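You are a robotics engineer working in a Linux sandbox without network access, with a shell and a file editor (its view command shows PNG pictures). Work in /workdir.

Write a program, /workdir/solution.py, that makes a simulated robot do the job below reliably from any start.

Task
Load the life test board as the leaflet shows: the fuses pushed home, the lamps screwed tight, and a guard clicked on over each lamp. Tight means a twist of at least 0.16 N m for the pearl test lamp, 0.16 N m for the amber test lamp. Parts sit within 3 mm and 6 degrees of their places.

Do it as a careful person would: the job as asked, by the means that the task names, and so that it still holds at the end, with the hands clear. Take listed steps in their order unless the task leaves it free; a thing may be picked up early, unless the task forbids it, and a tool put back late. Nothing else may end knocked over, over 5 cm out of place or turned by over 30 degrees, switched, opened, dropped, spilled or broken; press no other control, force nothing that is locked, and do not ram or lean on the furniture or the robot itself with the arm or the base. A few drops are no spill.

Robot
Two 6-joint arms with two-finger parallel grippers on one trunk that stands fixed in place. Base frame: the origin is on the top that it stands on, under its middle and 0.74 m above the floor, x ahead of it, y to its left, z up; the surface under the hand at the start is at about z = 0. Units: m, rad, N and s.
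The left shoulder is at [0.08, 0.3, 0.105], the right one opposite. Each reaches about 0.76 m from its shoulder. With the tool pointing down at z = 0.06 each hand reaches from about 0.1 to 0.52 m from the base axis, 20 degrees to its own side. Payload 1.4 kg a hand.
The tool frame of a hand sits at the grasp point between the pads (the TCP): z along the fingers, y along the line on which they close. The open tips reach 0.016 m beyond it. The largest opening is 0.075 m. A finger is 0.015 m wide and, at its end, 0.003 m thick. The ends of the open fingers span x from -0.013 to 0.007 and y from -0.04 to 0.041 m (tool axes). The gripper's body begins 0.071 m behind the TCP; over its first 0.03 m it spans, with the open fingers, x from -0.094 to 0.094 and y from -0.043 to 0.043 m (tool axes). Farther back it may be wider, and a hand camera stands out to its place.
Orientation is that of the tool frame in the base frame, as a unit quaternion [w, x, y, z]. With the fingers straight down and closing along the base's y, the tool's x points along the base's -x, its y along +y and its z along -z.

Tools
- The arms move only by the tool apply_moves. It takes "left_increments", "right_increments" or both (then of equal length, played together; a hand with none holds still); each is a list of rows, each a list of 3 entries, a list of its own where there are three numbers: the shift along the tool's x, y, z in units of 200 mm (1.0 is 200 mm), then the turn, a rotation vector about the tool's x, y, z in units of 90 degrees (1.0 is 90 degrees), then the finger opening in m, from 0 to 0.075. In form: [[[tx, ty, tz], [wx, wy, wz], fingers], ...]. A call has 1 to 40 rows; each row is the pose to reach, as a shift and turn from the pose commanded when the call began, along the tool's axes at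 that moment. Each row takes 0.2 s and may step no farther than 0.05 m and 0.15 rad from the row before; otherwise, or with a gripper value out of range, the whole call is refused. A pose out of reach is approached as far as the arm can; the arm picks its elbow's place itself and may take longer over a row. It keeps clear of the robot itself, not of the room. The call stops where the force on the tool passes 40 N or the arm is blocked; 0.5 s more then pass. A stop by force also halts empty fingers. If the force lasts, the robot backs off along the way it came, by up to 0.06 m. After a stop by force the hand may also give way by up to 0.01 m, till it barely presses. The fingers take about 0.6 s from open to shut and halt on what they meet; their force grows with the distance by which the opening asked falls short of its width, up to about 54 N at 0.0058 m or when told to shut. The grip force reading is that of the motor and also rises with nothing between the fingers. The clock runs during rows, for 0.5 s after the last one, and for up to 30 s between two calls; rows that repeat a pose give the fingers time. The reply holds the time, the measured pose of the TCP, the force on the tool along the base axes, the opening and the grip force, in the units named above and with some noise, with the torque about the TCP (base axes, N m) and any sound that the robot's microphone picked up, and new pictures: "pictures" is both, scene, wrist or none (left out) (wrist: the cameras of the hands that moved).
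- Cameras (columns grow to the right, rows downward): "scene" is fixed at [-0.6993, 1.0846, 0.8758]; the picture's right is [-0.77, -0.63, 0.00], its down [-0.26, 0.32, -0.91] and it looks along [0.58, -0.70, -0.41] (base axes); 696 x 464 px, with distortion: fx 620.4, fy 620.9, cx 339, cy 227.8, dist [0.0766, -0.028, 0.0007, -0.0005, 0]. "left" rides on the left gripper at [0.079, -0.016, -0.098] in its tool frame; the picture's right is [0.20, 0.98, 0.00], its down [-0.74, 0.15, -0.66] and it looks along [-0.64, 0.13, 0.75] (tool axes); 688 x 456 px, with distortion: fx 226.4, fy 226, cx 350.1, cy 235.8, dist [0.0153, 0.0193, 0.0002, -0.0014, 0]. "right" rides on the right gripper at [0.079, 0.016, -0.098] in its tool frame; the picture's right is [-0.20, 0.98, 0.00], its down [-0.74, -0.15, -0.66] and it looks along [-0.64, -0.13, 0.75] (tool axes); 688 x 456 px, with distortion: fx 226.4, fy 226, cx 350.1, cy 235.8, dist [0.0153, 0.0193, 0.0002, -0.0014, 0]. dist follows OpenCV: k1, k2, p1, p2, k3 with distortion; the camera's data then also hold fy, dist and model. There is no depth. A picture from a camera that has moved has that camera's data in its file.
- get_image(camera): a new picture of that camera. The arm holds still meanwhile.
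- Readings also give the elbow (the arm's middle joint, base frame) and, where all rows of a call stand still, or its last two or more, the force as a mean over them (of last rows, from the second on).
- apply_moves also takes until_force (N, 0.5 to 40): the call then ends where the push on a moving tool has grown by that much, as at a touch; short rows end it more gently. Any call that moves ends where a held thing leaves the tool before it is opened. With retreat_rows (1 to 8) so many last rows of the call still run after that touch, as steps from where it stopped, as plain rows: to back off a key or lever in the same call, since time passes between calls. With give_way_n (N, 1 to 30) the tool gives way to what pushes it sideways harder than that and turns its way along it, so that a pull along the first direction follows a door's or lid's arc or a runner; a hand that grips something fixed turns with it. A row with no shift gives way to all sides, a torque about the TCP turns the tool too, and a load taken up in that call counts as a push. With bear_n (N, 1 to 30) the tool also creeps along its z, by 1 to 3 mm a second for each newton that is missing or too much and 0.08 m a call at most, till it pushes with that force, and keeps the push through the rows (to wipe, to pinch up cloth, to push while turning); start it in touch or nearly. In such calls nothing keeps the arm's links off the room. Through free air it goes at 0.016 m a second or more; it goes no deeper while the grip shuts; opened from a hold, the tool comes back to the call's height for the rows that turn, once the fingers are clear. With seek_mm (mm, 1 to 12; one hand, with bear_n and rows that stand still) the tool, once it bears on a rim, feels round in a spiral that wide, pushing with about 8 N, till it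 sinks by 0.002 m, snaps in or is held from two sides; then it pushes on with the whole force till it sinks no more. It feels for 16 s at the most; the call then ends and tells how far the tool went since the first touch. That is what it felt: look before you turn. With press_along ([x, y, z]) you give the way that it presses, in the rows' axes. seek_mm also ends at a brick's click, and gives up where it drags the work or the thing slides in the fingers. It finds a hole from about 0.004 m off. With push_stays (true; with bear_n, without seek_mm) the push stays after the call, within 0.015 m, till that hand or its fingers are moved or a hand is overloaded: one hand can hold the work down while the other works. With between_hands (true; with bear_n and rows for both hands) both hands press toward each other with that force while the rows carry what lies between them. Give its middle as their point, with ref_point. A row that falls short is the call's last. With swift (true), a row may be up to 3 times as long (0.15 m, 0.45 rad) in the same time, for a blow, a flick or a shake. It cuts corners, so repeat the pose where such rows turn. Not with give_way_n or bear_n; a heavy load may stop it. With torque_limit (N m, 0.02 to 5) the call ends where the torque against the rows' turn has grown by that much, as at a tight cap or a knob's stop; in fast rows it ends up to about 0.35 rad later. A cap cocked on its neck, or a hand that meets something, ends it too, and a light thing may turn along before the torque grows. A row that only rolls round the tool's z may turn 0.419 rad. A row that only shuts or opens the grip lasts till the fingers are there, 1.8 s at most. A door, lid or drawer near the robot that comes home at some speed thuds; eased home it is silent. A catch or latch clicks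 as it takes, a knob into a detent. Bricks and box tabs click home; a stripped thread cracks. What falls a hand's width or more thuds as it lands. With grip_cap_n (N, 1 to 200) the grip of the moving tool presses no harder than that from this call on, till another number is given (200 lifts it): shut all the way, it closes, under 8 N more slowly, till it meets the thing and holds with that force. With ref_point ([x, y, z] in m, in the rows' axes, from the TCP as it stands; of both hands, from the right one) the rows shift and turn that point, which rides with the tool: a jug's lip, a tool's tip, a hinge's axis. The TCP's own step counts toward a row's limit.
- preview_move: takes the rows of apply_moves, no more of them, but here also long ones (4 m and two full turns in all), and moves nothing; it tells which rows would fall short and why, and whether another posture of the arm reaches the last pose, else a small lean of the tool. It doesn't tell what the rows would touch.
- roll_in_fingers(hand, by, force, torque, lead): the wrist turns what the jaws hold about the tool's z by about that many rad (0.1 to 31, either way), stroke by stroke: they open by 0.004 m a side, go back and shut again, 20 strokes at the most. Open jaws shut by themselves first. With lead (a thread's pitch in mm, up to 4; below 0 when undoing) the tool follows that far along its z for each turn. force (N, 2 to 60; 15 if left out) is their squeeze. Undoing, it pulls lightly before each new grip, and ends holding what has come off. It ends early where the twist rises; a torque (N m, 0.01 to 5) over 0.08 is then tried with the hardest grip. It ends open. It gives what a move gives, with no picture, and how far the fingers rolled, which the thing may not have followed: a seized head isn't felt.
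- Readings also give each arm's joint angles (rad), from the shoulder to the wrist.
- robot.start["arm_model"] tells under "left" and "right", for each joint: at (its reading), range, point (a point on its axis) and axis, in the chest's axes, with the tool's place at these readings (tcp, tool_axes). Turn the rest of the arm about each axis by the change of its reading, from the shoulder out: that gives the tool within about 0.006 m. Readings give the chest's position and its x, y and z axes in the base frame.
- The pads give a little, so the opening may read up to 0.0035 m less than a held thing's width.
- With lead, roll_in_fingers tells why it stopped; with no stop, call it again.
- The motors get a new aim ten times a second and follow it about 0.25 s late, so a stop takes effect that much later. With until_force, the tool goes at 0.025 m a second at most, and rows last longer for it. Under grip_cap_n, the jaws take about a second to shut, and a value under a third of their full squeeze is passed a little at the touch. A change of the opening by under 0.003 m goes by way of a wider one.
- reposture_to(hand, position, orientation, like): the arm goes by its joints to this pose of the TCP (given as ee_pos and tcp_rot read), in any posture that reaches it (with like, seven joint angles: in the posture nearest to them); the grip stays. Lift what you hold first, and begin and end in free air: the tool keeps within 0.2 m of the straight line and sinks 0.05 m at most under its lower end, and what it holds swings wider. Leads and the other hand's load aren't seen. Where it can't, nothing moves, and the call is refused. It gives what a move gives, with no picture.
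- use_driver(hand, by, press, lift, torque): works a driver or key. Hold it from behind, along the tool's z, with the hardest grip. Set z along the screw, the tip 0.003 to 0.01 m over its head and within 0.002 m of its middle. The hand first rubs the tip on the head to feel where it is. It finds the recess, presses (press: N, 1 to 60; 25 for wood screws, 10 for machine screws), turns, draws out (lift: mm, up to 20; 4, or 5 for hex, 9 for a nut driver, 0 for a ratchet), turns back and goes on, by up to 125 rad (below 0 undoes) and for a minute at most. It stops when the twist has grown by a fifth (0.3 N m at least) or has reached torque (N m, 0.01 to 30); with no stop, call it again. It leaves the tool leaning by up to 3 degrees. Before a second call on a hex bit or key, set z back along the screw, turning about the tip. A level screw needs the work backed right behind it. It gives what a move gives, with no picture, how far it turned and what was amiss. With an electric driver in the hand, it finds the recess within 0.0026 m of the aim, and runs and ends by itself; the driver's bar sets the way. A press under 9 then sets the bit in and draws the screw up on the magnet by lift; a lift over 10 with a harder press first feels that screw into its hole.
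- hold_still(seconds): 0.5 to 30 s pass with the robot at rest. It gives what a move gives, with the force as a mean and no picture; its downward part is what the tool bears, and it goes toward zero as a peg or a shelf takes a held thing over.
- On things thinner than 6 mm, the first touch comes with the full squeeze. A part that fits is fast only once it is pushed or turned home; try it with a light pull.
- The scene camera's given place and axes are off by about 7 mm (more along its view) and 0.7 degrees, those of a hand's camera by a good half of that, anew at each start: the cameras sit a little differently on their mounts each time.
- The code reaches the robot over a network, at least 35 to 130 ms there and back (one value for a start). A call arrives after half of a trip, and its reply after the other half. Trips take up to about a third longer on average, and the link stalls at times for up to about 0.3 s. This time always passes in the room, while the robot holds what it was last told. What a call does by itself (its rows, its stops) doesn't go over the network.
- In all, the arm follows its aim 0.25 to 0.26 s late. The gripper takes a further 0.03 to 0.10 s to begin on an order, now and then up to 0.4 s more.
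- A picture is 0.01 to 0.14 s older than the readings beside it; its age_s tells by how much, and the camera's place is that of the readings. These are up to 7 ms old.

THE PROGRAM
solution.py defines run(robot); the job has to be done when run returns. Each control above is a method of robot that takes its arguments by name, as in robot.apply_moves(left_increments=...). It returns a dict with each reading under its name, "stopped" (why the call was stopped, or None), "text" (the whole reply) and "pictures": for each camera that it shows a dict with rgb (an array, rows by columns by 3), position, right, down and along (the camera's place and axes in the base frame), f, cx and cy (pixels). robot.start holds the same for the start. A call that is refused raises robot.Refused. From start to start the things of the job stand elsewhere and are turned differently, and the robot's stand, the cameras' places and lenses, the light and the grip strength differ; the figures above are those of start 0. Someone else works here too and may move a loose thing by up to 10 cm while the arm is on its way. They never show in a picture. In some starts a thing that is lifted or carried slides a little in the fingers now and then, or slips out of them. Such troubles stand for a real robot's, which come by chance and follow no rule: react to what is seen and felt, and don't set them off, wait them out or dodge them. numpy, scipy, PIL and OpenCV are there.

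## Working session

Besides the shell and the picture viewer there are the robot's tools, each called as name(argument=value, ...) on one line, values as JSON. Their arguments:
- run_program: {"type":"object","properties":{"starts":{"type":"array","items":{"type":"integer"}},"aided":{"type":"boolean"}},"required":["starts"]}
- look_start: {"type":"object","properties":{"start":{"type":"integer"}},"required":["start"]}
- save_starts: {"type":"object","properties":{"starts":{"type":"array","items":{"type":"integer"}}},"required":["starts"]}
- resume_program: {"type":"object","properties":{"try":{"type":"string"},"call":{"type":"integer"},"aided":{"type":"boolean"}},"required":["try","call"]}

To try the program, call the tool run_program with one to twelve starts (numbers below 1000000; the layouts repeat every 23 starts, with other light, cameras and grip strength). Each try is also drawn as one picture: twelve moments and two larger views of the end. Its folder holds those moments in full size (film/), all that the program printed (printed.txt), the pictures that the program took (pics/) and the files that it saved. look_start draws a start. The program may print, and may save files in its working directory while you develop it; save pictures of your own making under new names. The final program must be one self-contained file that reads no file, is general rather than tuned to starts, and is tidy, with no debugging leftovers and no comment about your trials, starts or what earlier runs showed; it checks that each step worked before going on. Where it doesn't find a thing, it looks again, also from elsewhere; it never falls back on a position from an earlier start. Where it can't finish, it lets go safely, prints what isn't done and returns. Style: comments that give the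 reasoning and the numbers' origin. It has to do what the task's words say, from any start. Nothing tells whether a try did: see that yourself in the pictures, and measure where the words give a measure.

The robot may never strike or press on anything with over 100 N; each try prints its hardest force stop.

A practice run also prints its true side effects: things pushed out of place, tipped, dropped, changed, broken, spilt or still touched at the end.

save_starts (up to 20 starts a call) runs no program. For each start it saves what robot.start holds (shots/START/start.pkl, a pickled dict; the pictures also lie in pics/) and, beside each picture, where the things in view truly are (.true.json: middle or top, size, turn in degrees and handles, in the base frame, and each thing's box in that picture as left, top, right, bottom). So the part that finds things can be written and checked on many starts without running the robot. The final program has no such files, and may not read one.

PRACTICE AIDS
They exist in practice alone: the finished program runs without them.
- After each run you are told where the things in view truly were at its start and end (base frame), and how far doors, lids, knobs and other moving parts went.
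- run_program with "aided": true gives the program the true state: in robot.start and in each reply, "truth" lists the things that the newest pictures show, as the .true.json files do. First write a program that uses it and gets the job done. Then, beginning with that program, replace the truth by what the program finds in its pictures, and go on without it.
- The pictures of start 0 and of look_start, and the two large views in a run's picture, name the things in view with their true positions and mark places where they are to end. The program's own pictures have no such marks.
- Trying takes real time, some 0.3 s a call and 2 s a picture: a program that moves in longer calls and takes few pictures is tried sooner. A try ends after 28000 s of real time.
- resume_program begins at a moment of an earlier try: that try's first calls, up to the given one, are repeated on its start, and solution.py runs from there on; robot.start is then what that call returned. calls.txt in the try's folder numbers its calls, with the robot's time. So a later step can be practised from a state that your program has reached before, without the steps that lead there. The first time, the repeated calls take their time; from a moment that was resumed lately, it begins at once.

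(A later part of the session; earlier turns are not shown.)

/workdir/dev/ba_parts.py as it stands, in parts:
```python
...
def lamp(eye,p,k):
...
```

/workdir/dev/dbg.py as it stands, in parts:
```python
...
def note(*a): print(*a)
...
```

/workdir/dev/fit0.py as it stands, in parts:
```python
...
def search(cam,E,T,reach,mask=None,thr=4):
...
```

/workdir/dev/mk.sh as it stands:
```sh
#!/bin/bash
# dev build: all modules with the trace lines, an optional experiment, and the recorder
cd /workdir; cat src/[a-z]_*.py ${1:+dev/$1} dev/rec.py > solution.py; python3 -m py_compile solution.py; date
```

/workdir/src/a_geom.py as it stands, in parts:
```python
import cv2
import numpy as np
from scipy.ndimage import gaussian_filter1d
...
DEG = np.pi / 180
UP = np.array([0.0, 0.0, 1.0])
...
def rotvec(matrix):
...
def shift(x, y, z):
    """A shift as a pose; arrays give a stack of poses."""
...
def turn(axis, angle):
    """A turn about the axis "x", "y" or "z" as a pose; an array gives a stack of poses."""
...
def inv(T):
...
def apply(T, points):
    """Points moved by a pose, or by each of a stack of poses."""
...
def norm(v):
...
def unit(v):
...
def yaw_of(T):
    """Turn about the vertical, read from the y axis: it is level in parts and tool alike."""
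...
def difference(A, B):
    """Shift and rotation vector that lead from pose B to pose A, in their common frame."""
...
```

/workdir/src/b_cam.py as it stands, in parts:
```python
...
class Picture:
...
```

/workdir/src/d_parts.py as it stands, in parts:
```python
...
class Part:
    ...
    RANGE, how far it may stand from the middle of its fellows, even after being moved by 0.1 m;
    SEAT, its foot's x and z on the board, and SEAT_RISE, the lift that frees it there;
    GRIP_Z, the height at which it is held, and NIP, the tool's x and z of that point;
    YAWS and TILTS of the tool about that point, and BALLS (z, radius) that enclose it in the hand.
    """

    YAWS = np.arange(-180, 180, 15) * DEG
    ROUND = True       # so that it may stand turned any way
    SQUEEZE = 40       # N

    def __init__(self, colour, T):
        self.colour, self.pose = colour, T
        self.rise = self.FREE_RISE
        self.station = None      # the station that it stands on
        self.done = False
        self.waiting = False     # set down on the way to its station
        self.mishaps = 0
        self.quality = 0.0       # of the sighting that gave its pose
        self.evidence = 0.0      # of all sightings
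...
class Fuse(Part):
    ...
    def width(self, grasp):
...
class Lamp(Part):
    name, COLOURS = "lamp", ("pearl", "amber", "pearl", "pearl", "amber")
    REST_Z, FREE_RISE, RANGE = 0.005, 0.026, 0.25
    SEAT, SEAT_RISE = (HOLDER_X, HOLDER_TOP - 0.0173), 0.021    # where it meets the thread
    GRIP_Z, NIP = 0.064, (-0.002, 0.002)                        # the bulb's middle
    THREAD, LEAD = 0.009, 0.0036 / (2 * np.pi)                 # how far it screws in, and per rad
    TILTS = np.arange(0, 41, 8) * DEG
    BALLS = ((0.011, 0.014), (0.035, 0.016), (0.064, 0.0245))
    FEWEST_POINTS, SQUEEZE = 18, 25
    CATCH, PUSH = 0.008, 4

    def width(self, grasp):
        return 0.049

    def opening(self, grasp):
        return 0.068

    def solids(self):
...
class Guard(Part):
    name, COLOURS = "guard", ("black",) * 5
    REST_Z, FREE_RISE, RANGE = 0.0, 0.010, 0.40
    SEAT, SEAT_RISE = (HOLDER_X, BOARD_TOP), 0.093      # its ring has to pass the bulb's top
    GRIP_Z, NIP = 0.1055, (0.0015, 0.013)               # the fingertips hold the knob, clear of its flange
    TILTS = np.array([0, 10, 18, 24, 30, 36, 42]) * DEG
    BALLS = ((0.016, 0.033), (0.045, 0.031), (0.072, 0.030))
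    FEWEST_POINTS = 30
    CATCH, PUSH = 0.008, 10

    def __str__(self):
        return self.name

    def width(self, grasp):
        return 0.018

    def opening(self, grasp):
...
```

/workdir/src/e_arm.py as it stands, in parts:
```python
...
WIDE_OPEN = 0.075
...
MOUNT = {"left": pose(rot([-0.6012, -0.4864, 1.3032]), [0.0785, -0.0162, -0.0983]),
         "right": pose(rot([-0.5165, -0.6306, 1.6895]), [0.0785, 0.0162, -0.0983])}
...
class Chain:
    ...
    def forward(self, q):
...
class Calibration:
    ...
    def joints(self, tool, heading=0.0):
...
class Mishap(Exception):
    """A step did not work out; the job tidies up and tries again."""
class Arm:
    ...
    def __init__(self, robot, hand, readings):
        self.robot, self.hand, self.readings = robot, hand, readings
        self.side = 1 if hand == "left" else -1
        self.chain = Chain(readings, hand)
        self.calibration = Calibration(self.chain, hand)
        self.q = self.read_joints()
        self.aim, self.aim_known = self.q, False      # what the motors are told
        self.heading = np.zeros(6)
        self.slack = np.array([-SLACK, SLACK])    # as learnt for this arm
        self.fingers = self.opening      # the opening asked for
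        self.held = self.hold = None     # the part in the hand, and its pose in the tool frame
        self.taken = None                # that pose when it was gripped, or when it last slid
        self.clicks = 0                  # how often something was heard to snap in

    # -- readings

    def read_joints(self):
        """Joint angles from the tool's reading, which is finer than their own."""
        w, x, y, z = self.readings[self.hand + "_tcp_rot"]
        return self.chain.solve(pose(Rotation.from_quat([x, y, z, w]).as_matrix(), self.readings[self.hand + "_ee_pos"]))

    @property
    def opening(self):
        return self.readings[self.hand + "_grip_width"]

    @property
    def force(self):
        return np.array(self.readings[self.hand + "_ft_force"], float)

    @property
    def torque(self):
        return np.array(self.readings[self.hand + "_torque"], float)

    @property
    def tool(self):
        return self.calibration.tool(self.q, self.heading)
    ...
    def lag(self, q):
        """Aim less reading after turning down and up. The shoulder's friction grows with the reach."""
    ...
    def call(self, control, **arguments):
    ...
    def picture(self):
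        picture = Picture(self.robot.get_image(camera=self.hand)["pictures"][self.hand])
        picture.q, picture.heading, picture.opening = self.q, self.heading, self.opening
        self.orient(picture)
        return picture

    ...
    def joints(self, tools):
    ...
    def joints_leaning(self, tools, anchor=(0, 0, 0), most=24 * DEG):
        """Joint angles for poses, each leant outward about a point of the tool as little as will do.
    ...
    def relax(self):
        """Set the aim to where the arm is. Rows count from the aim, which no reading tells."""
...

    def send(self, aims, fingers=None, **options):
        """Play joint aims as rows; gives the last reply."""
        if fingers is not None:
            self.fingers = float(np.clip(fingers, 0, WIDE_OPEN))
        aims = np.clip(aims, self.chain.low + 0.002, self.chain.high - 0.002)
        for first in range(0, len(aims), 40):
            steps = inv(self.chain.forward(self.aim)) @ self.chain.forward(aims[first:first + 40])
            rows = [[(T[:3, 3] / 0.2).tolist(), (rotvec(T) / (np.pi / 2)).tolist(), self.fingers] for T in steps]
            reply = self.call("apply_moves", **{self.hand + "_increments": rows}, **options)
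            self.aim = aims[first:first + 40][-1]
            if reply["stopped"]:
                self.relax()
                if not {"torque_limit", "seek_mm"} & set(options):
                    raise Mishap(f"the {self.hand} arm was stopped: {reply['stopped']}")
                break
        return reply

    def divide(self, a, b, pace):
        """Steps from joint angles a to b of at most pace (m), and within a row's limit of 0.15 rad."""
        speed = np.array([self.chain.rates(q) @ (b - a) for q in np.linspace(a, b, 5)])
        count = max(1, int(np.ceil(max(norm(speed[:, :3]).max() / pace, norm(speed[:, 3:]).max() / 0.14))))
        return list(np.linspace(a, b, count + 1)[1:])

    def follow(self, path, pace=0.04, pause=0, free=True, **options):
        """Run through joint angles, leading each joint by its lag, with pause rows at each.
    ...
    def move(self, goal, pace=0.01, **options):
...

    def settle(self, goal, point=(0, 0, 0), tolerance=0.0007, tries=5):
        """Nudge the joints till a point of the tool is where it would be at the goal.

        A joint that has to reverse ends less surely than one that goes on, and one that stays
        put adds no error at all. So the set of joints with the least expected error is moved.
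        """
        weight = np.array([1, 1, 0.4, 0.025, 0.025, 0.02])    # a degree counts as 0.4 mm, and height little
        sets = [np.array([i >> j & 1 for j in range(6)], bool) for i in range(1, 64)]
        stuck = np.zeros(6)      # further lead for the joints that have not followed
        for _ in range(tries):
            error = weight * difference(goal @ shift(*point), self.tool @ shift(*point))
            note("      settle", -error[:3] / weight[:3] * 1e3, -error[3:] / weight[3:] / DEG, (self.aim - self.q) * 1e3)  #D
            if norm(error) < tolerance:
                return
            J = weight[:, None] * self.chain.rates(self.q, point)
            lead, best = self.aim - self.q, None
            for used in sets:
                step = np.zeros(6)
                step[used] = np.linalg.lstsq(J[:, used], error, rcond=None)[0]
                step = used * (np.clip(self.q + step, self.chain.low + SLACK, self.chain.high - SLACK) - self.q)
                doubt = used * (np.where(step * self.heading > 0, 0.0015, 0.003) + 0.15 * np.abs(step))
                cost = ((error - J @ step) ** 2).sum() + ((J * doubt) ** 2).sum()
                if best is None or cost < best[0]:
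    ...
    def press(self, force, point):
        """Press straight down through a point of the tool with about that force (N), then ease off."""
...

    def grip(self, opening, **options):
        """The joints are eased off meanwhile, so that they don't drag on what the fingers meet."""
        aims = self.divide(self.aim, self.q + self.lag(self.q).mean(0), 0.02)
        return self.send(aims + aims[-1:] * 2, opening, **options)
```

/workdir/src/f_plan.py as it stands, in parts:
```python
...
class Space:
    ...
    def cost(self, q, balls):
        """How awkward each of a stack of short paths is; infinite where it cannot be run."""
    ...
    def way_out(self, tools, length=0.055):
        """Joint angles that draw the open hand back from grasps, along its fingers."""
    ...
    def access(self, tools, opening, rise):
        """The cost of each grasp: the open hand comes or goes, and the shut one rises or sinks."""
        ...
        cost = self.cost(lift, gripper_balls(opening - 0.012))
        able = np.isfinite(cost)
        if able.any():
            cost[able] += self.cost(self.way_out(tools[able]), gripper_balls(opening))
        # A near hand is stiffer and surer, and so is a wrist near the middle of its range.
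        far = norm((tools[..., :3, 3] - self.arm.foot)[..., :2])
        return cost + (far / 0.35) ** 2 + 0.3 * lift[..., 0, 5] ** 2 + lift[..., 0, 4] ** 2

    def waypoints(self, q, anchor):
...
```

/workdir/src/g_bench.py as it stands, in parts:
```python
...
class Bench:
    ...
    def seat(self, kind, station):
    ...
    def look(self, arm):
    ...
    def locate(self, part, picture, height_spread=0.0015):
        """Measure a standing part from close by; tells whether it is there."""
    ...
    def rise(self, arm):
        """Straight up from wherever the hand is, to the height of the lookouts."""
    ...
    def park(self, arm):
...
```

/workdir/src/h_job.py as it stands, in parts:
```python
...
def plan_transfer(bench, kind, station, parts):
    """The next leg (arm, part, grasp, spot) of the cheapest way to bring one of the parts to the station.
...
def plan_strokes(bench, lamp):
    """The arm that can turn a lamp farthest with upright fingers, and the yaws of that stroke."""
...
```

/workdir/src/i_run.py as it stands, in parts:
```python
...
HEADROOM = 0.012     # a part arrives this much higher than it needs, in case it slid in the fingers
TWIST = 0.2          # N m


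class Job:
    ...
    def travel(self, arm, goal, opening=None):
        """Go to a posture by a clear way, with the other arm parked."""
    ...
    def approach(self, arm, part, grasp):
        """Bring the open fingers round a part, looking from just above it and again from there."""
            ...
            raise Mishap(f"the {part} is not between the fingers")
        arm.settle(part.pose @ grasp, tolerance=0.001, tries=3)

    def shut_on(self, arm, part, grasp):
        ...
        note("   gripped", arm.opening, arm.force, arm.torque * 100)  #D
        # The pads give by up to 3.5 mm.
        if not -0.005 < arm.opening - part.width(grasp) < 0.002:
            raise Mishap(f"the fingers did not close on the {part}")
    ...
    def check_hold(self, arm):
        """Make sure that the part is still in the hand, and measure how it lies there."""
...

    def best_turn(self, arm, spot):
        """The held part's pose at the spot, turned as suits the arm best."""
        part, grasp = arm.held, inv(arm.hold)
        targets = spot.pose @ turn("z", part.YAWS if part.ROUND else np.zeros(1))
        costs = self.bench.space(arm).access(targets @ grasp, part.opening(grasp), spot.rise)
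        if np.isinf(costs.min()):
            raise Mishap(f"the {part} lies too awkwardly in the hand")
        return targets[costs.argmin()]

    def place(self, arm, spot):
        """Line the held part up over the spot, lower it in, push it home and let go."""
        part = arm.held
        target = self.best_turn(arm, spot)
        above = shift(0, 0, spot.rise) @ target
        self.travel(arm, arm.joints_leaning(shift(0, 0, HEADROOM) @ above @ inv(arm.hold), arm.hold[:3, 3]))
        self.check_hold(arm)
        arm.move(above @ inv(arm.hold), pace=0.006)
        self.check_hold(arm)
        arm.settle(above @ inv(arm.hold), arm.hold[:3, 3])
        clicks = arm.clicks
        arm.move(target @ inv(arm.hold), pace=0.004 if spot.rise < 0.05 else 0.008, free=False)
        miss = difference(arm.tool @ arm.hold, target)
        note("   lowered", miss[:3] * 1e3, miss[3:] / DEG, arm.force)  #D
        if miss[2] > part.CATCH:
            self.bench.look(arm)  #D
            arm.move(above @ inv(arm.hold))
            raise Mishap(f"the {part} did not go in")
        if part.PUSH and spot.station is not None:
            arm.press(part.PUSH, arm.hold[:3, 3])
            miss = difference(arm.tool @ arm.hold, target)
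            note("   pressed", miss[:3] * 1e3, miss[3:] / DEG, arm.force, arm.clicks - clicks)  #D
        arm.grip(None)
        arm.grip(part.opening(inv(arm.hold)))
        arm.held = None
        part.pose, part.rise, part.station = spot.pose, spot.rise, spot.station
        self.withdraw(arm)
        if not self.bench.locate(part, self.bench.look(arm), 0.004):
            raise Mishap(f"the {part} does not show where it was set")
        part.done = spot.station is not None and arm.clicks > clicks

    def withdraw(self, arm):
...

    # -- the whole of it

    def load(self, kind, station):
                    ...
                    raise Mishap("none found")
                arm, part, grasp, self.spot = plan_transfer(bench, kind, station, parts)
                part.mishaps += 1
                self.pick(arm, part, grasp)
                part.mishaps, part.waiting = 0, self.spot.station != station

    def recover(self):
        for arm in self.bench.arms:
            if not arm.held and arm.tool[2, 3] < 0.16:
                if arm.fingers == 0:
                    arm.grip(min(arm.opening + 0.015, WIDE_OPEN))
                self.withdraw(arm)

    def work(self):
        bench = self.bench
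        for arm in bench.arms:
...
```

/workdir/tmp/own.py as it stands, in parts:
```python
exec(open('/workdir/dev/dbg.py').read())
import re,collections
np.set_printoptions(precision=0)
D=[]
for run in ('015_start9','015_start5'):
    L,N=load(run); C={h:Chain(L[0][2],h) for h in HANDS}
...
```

```bash
cd /workdir; python3 - <<'E'
p='src/a_geom.py'; s=open(p).read()
s=s.replace("import cv2\n","import re\n\nimport cv2\n",1); open(p,'w').write(s)

p='src/e_arm.py'; s=open(p).read()
s=s.replace("self.fingers = self.opening      # the opening asked for","self.fingers = WIDE_OPEN         # the opening asked for")
s=s.replace('''        self.clicks = 0 ''','''        self.barred = []                 # postures that the robot will not take
        self.clicks = 0 ''')
s=s.replace('''    @property
    def tool(self):''','''    @property
    def twist(self):
        """The torque against a clockwise roll of the hand."""
        return -self.torque @ self.chain.forward(self.q)[:3, 2]

    @property
    def tool(self):''')
s=s.replace('''        picture = Picture(self.robot.get_image(camera=self.hand)["pictures"][self.hand])''','''        picture = Picture(self.call("get_image", camera=self.hand)["pictures"][self.hand])''')
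a=s.index("    def send(self"); b=s.index("    def divide(")
s=s[:a]+'''    def rows(self, aims):
        aims = np.clip(aims, self.chain.low + 0.002, self.chain.high - 0.002)
        steps = inv(self.chain.forward(self.aim)) @ self.chain.forward(aims)
        rows = [[(T[:3, 3] / 0.2).tolist(), (rotvec(T) / (np.pi / 2)).tolist(), self.fingers] for T in steps]
        return aims[-1], {self.hand + "_increments": rows}

    def admits(self, postures):
        """Whether the robot, which keeps clear of itself by rules of its own, takes these postures.

        They are tried a little more folded, as they are when the joints are led past their friction.
        """
        postures = np.array(postures) + [0, 0.02, 0.04, 0.02, 0, 0]
        way = np.linspace(self.aim, postures[0], 6)[1:-1]
        reply = self.robot.preview_move(**self.rows(np.vstack([way, postures]))[1])
        short = re.search(r"fall short: row ([\\d, ]+)\\(.*robot's body", reply["text"])
        return not short or max(map(int, short[1].split(","))) <= len(way)

    def send(self, aims, fingers=None, **options):
        """Play joint aims as rows; gives the last reply."""
        if fingers is not None:
            self.fingers = float(np.clip(fingers, 0, WIDE_OPEN))
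        aim, rows = self.rows(aims[:40])
        reply = self.call("apply_moves", **rows, **options)
        self.aim = aim
        if reply["stopped"] or "out of reach" in reply["text"]:
            self.relax()
        if reply["stopped"] and "torque grew" not in reply["stopped"]:
            raise Mishap(f"the {self.hand} arm was {reply['stopped']}")
        if reply["stopped"] or len(aims) <= 40:
            return reply
        return self.send(self.divide(self.aim, aims[40], 0.04) + list(aims[41:]), **options)

'''+s[b:]
a=s.index("    def grip(self")
s=s[:a]+'''    def ease(self):
        """Take the lead off the joints, so that they don't drag on what the fingers meet."""
        self.send(self.divide(self.aim, self.q + self.lag(self.q).mean(0), 0.02))

    def grip(self, opening, **options):
        """Move the fingers, and wait till they are there or stand still."""
        self.ease()
        for _ in range(4):
            before = self.opening
            self.send([self.aim], opening, **options)
            if min(abs(self.opening - opening) / 4, abs(self.opening - before)) < 0.0005:
                break


'''
s=s.replace('''def settle(self, goal, point=(0, 0, 0), tolerance=0.0007, tries=5):''','''def settle(self, goal, point=(0, 0, 0), tolerance=0.0007, tries=5, height=0.4):''')
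s=s.replace('''weight = np.array([1, 1, 0.4, 0.025, 0.025, 0.02])    # a degree counts as 0.4 mm, and height little''','''weight = np.array([1, 1, height, 0.025, 0.025, 0.02])    # a degree counts as 0.4 mm''')
s=s.replace('''        for _ in range(tries):
            error = weight''','''        for left in range(tries, -1, -1):
            error = weight''').replace('''            if norm(error) < tolerance:
                return
''','''            if norm(error) < (tolerance if left else 0.003):
                return
            if not left:
                self.relax()
                raise Mishap(f"the {self.hand} hand does not get to its place")
''')
open(p,'w').write(s)

p='src/f_plan.py'; s=open(p).read()
s=s.replace('''        able = np.isfinite(cost)
        if able.any():
            cost[able] +=''','''        for barred in self.arm.barred:
            cost[norm((lift[..., 0, :] - barred) * [0.5, 1, 1, 1, 0.5, 0.3]) < 0.15] = np.inf
        able = np.isfinite(cost)
        if able.any():
            cost[able] +=''')
s=s.replace('''        return cost + (far / 0.35) ** 2 + 0.3 * lift[..., 0, 5] ** 2 + lift[..., 0, 4] ** 2
''','''        # The robot may balk where the gripper's body comes within 0.16 m of the shoulder.
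        folded = np.maximum(0.16 - norm(apply(tools, [0.02, 0, -0.1]) - self.arm.foot - 0.1 * UP), 0)
        return cost + (far / 0.35) ** 2 + 0.3 * lift[..., 0, 5] ** 2 + lift[..., 0, 4] ** 2 + folded / 0.02

    def admits(self, tool, rise):
        """Ask the robot about a grasp; one that it will not take is barred from now on."""
        postures = np.vstack([self.arm.joints(shift(0, 0, np.array([0, rise])) @ tool), self.way_out(tool)[2::2]])
        admitted = self.arm.admits(postures)
        if not admitted:
            note("   BARRED", postures[0])  #D
            self.arm.barred.append(postures[0])
        return admitted
''')
open(p,'w').write(s)

p='src/d_parts.py'; s=open(p).read()
s=s.replace("GRIP_Z, NIP = 0.1055, (0.0015, 0.013)               #","GRIP_Z, NIP = 0.108, (0.0015, 0.012)                #")
s=s.replace("    FEWEST_POINTS = 30\n","    FEWEST_POINTS, SQUEEZE = 30, 25\n")
open(p,'w').write(s)

p='src/i_run.py'; s=open(p).read()
s=s.replace("arm.settle(part.pose @ grasp, tolerance=0.001, tries=3)","arm.settle(part.pose @ grasp, tolerance=0.0012, tries=4, height=0.8)")
s=s.replace("if not -0.005 < arm.opening - part.width(grasp) < 0.002:","if not -0.0028 < arm.opening - part.width(grasp) < 0.002:").replace("# The pads give by up to 3.5 mm.","# At this squeeze the pads give by 1 to 2 mm.")
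a=s.index("    def best_turn("); b=s.index("    # -- the whole of it")
s=s[:a]+'''    def best_turn(self, arm, spot):
        """The held part's pose at the spot, turned as suits the arm best."""
        part, grasp, space = arm.held, inv(arm.hold), self.bench.space(arm)
        targets = spot.pose @ turn("z", part.YAWS if part.ROUND else np.zeros(1))
        while True:
            costs = space.access(targets @ grasp, part.opening(grasp), spot.rise)
            if np.isinf(costs.min()):
                raise Mishap(f"the {part} lies too awkwardly in the hand")
            if space.admits(targets[costs.argmin()] @ grasp, spot.rise):
                return targets[costs.argmin()]

    def insert(self, arm, spot, target):
        """Line the held part up over its target, lower it and push it home; tells whether it went in."""
        part, above = arm.held, shift(0, 0, spot.rise) @ target

        def height():
            return (arm.tool @ arm.hold)[2, 3] - target[2, 3]

        arm.move(above @ inv(arm.hold), pace=0.006)
        self.check_hold(arm)
        arm.settle(above @ inv(arm.hold), arm.hold[:3, 3])
        clicks = arm.clicks
        arm.move(target @ inv(arm.hold), pace=0.004 if spot.rise < 0.05 else 0.008, free=False)
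        miss = difference(arm.tool @ arm.hold, target)  #D
        note("   lowered", miss[:3] * 1e3, miss[3:] / DEG, arm.force)  #D
        if height() > part.CATCH:
            self.bench.look(arm)  #D
            return False
        if spot.station is None or not part.SNAPS:
            arm.press(TOUCH, arm.hold[:3, 3])
            note("   touched", height() * 1e3, arm.force)  #D
            return abs(height()) < 0.005
        for force in (part.PUSH, 1.5 * part.PUSH):
            arm.press(force, arm.hold[:3, 3])
            note("   pressed", height() * 1e3, arm.force, arm.clicks - clicks)  #D
            if arm.clicks > clicks:
                return True
        # With no click, a light pull tells: 10 mm of the soft arm's give are some 7 N.
        arm.move(shift(0, 0, 0.01) @ arm.tool, free=False)
        note("   pulled", height() * 1e3, arm.force)  #D
        return height() < 0.003

    def place(self, arm, spot):
        """Bring the held part to a spot, and let go once it is in."""
        part, target = arm.held, self.best_turn(arm, spot)
        self.travel(arm, arm.joints_leaning(shift(0, 0, spot.rise + HEADROOM) @ target @ inv(arm.hold), arm.hold[:3, 3]))
        self.check_hold(arm)
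        sight = unit(((arm.tool @ arm.hold)[:3, 3] - (arm.tool @ MOUNT[arm.hand])[:3, 3]) * [1, 1, 0])
        if not any(self.insert(arm, spot, shift(*offset * sight) @ target) for offset in SEARCH):
            arm.move(shift(0, 0, spot.rise) @ target @ inv(arm.hold))
            raise Mishap(f"the {part} did not go in")
        arm.grip(part.opening(inv(arm.hold)))
        arm.held = None
        part.pose, part.rise, part.station = spot.pose, spot.rise, spot.station
        part.done = spot.station is not None and part.SNAPS and not part.waiting
        self.withdraw(arm)
        if not self.bench.locate(part, self.bench.look(arm), 0.004):
            raise Mishap(f"the {part} does not show where it was set")

    def withdraw(self, arm):
        arm.follow(self.bench.space(arm).way_out(arm.tool)[1:], pace=0.015)

    def stroke(self, arm, lamp, yaws):
        """Turn the gripped lamp, following its thread down; tells whether it has become tight."""
        start = lamp.pose
        to_go = (start[2, 3] - self.bench.seat(Lamp, lamp.station)[2, 3] + lamp.THREAD) / lamp.LEAD
        # A stop takes effect 0.25 s late, so the wrist slows down where the seat may come.
        slow = np.clip(to_go - 2.5, 0, yaws[0] - yaws[-1])
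        angles = np.r_[np.arange(0, slow, 0.13), np.arange(slow, yaws[0] - yaws[-1] + 0.01, 0.08)][1:]
        path = shift(0, 0, -lamp.LEAD * angles) @ start @ lamp.grasp(yaws[0] - angles, 0)
        reply = arm.follow(arm.joints(path), free=False, torque_limit=TIGHT)
        turned = (yaws[0] - yaw_of(inv(start) @ arm.tool) + 0.5) % (2 * np.pi) - 0.5
        lamp.pose = shift(0, 0, -lamp.LEAD * turned) @ start
        note("   stroke", round(turned, 2), round(to_go, 1), arm.torque, arm.force)  #D
        if reply["stopped"]:
            # The wrist springs back after a stop, so the last twist is given step by step.
            for _ in range(8):
                arm.send([arm.aim + [0, 0, 0, 0, 0, 0.025]] * 2)
                note("   twist", round(yaw_of(arm.tool) / DEG, 1), round(arm.twist, 2))  #D
                if arm.twist > FIRM:
                    return True
        return False

    def tighten(self, lamp):
        """Screw a lamp in, stroke by stroke, till the wrist feels the twist."""
        arm, yaws = plan_strokes(self.bench, lamp)
        grasps = lamp.grasp(yaws, 0)
        self.approach(arm, lamp, grasps[0])
        for _ in range(8):
            self.shut_on(arm, lamp, grasps[0])
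            lamp.done = self.stroke(arm, lamp, yaws)
            arm.grip(lamp.opening(None))
            if lamp.done:
                break
            back = arm.joints(lamp.pose @ grasps[::-1])
            arm.follow(back[back[:, 5] < max(arm.q[5], back[-1, 5] + 0.01)])
            arm.settle(lamp.pose @ grasps[0], tolerance=0.0015, tries=3)
        self.withdraw(arm)
        self.bench.locate(lamp, self.bench.look(arm), 0.004)

'''+s[b:]
s=s.replace("TWIST = 0.2          # N m\n",'''TOUCH = 4            # N, to be sure that a part rests on its seat before it is let go
TIGHT = 0.16         # N m, as the task asks
FIRM = TIGHT + 0.25  # the reading that proves it: the wrist's own friction adds up to 0.15 N m
# A held part's place is least sure along the camera's line of sight, so further tries go that way.
SEARCH = (0, 0, 0.002, -0.002, 0.004, -0.004)
''')
s=s.replace('''                arm, part, grasp, self.spot = plan_transfer(bench, kind, station, parts)
''','''                arm, part, grasp, self.spot = plan_transfer(bench, kind, station, parts)
                bench.park(bench.arms[arm is bench.arms[0]])
                if not bench.space(arm).admits(part.pose @ grasp, part.rise):
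                    continue
''')
s=s.replace('''        for arm in self.bench.arms:
            if not arm.held and''','''        for arm in self.bench.arms:
            if arm.held:  #D
                arm.send([arm.aim] * 4)  #D
                if arm.opening < 0.005:  #D
                    note("DROP", arm.held, arm.tool[:3, 3] * 1e3); self.bench.look(arm); self.bench.parts.remove(arm.held); arm.held = None  #D
                    arm.grip(WIDE_OPEN); self.bench.look(arm); self.bench.rise(arm); self.bench.look(arm); q = arm.q  #D
                    for s in (1, -1): arm.follow([q + [0.15 * s, 0, 0, 0, 0, -q[5] - s]]); self.bench.look(arm)  #D
            if not arm.held and''')
open(p,'w').write(s)
p='src/d_parts.py'; s=open(p).read()
s=s.replace("    SQUEEZE = 40       # N\n","    SQUEEZE = 40       # N\n    SNAPS = True       # it clicks home, and is not screwed in\n").replace("CATCH, PUSH = 0.008, 4","CATCH, SNAPS = 0.008, False")
open(p,'w').write(s)
E
python3 - <<'E'
import pickle
L,N=pickle.load(open('/workdir/runs/014_start9/log2.pkl','rb'))
print([k for k in L[44][2]])
E
dev/mk.sh
```

```text
['stopped', 'text', 'taken', 'truth', 'pictures']
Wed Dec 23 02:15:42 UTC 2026
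```

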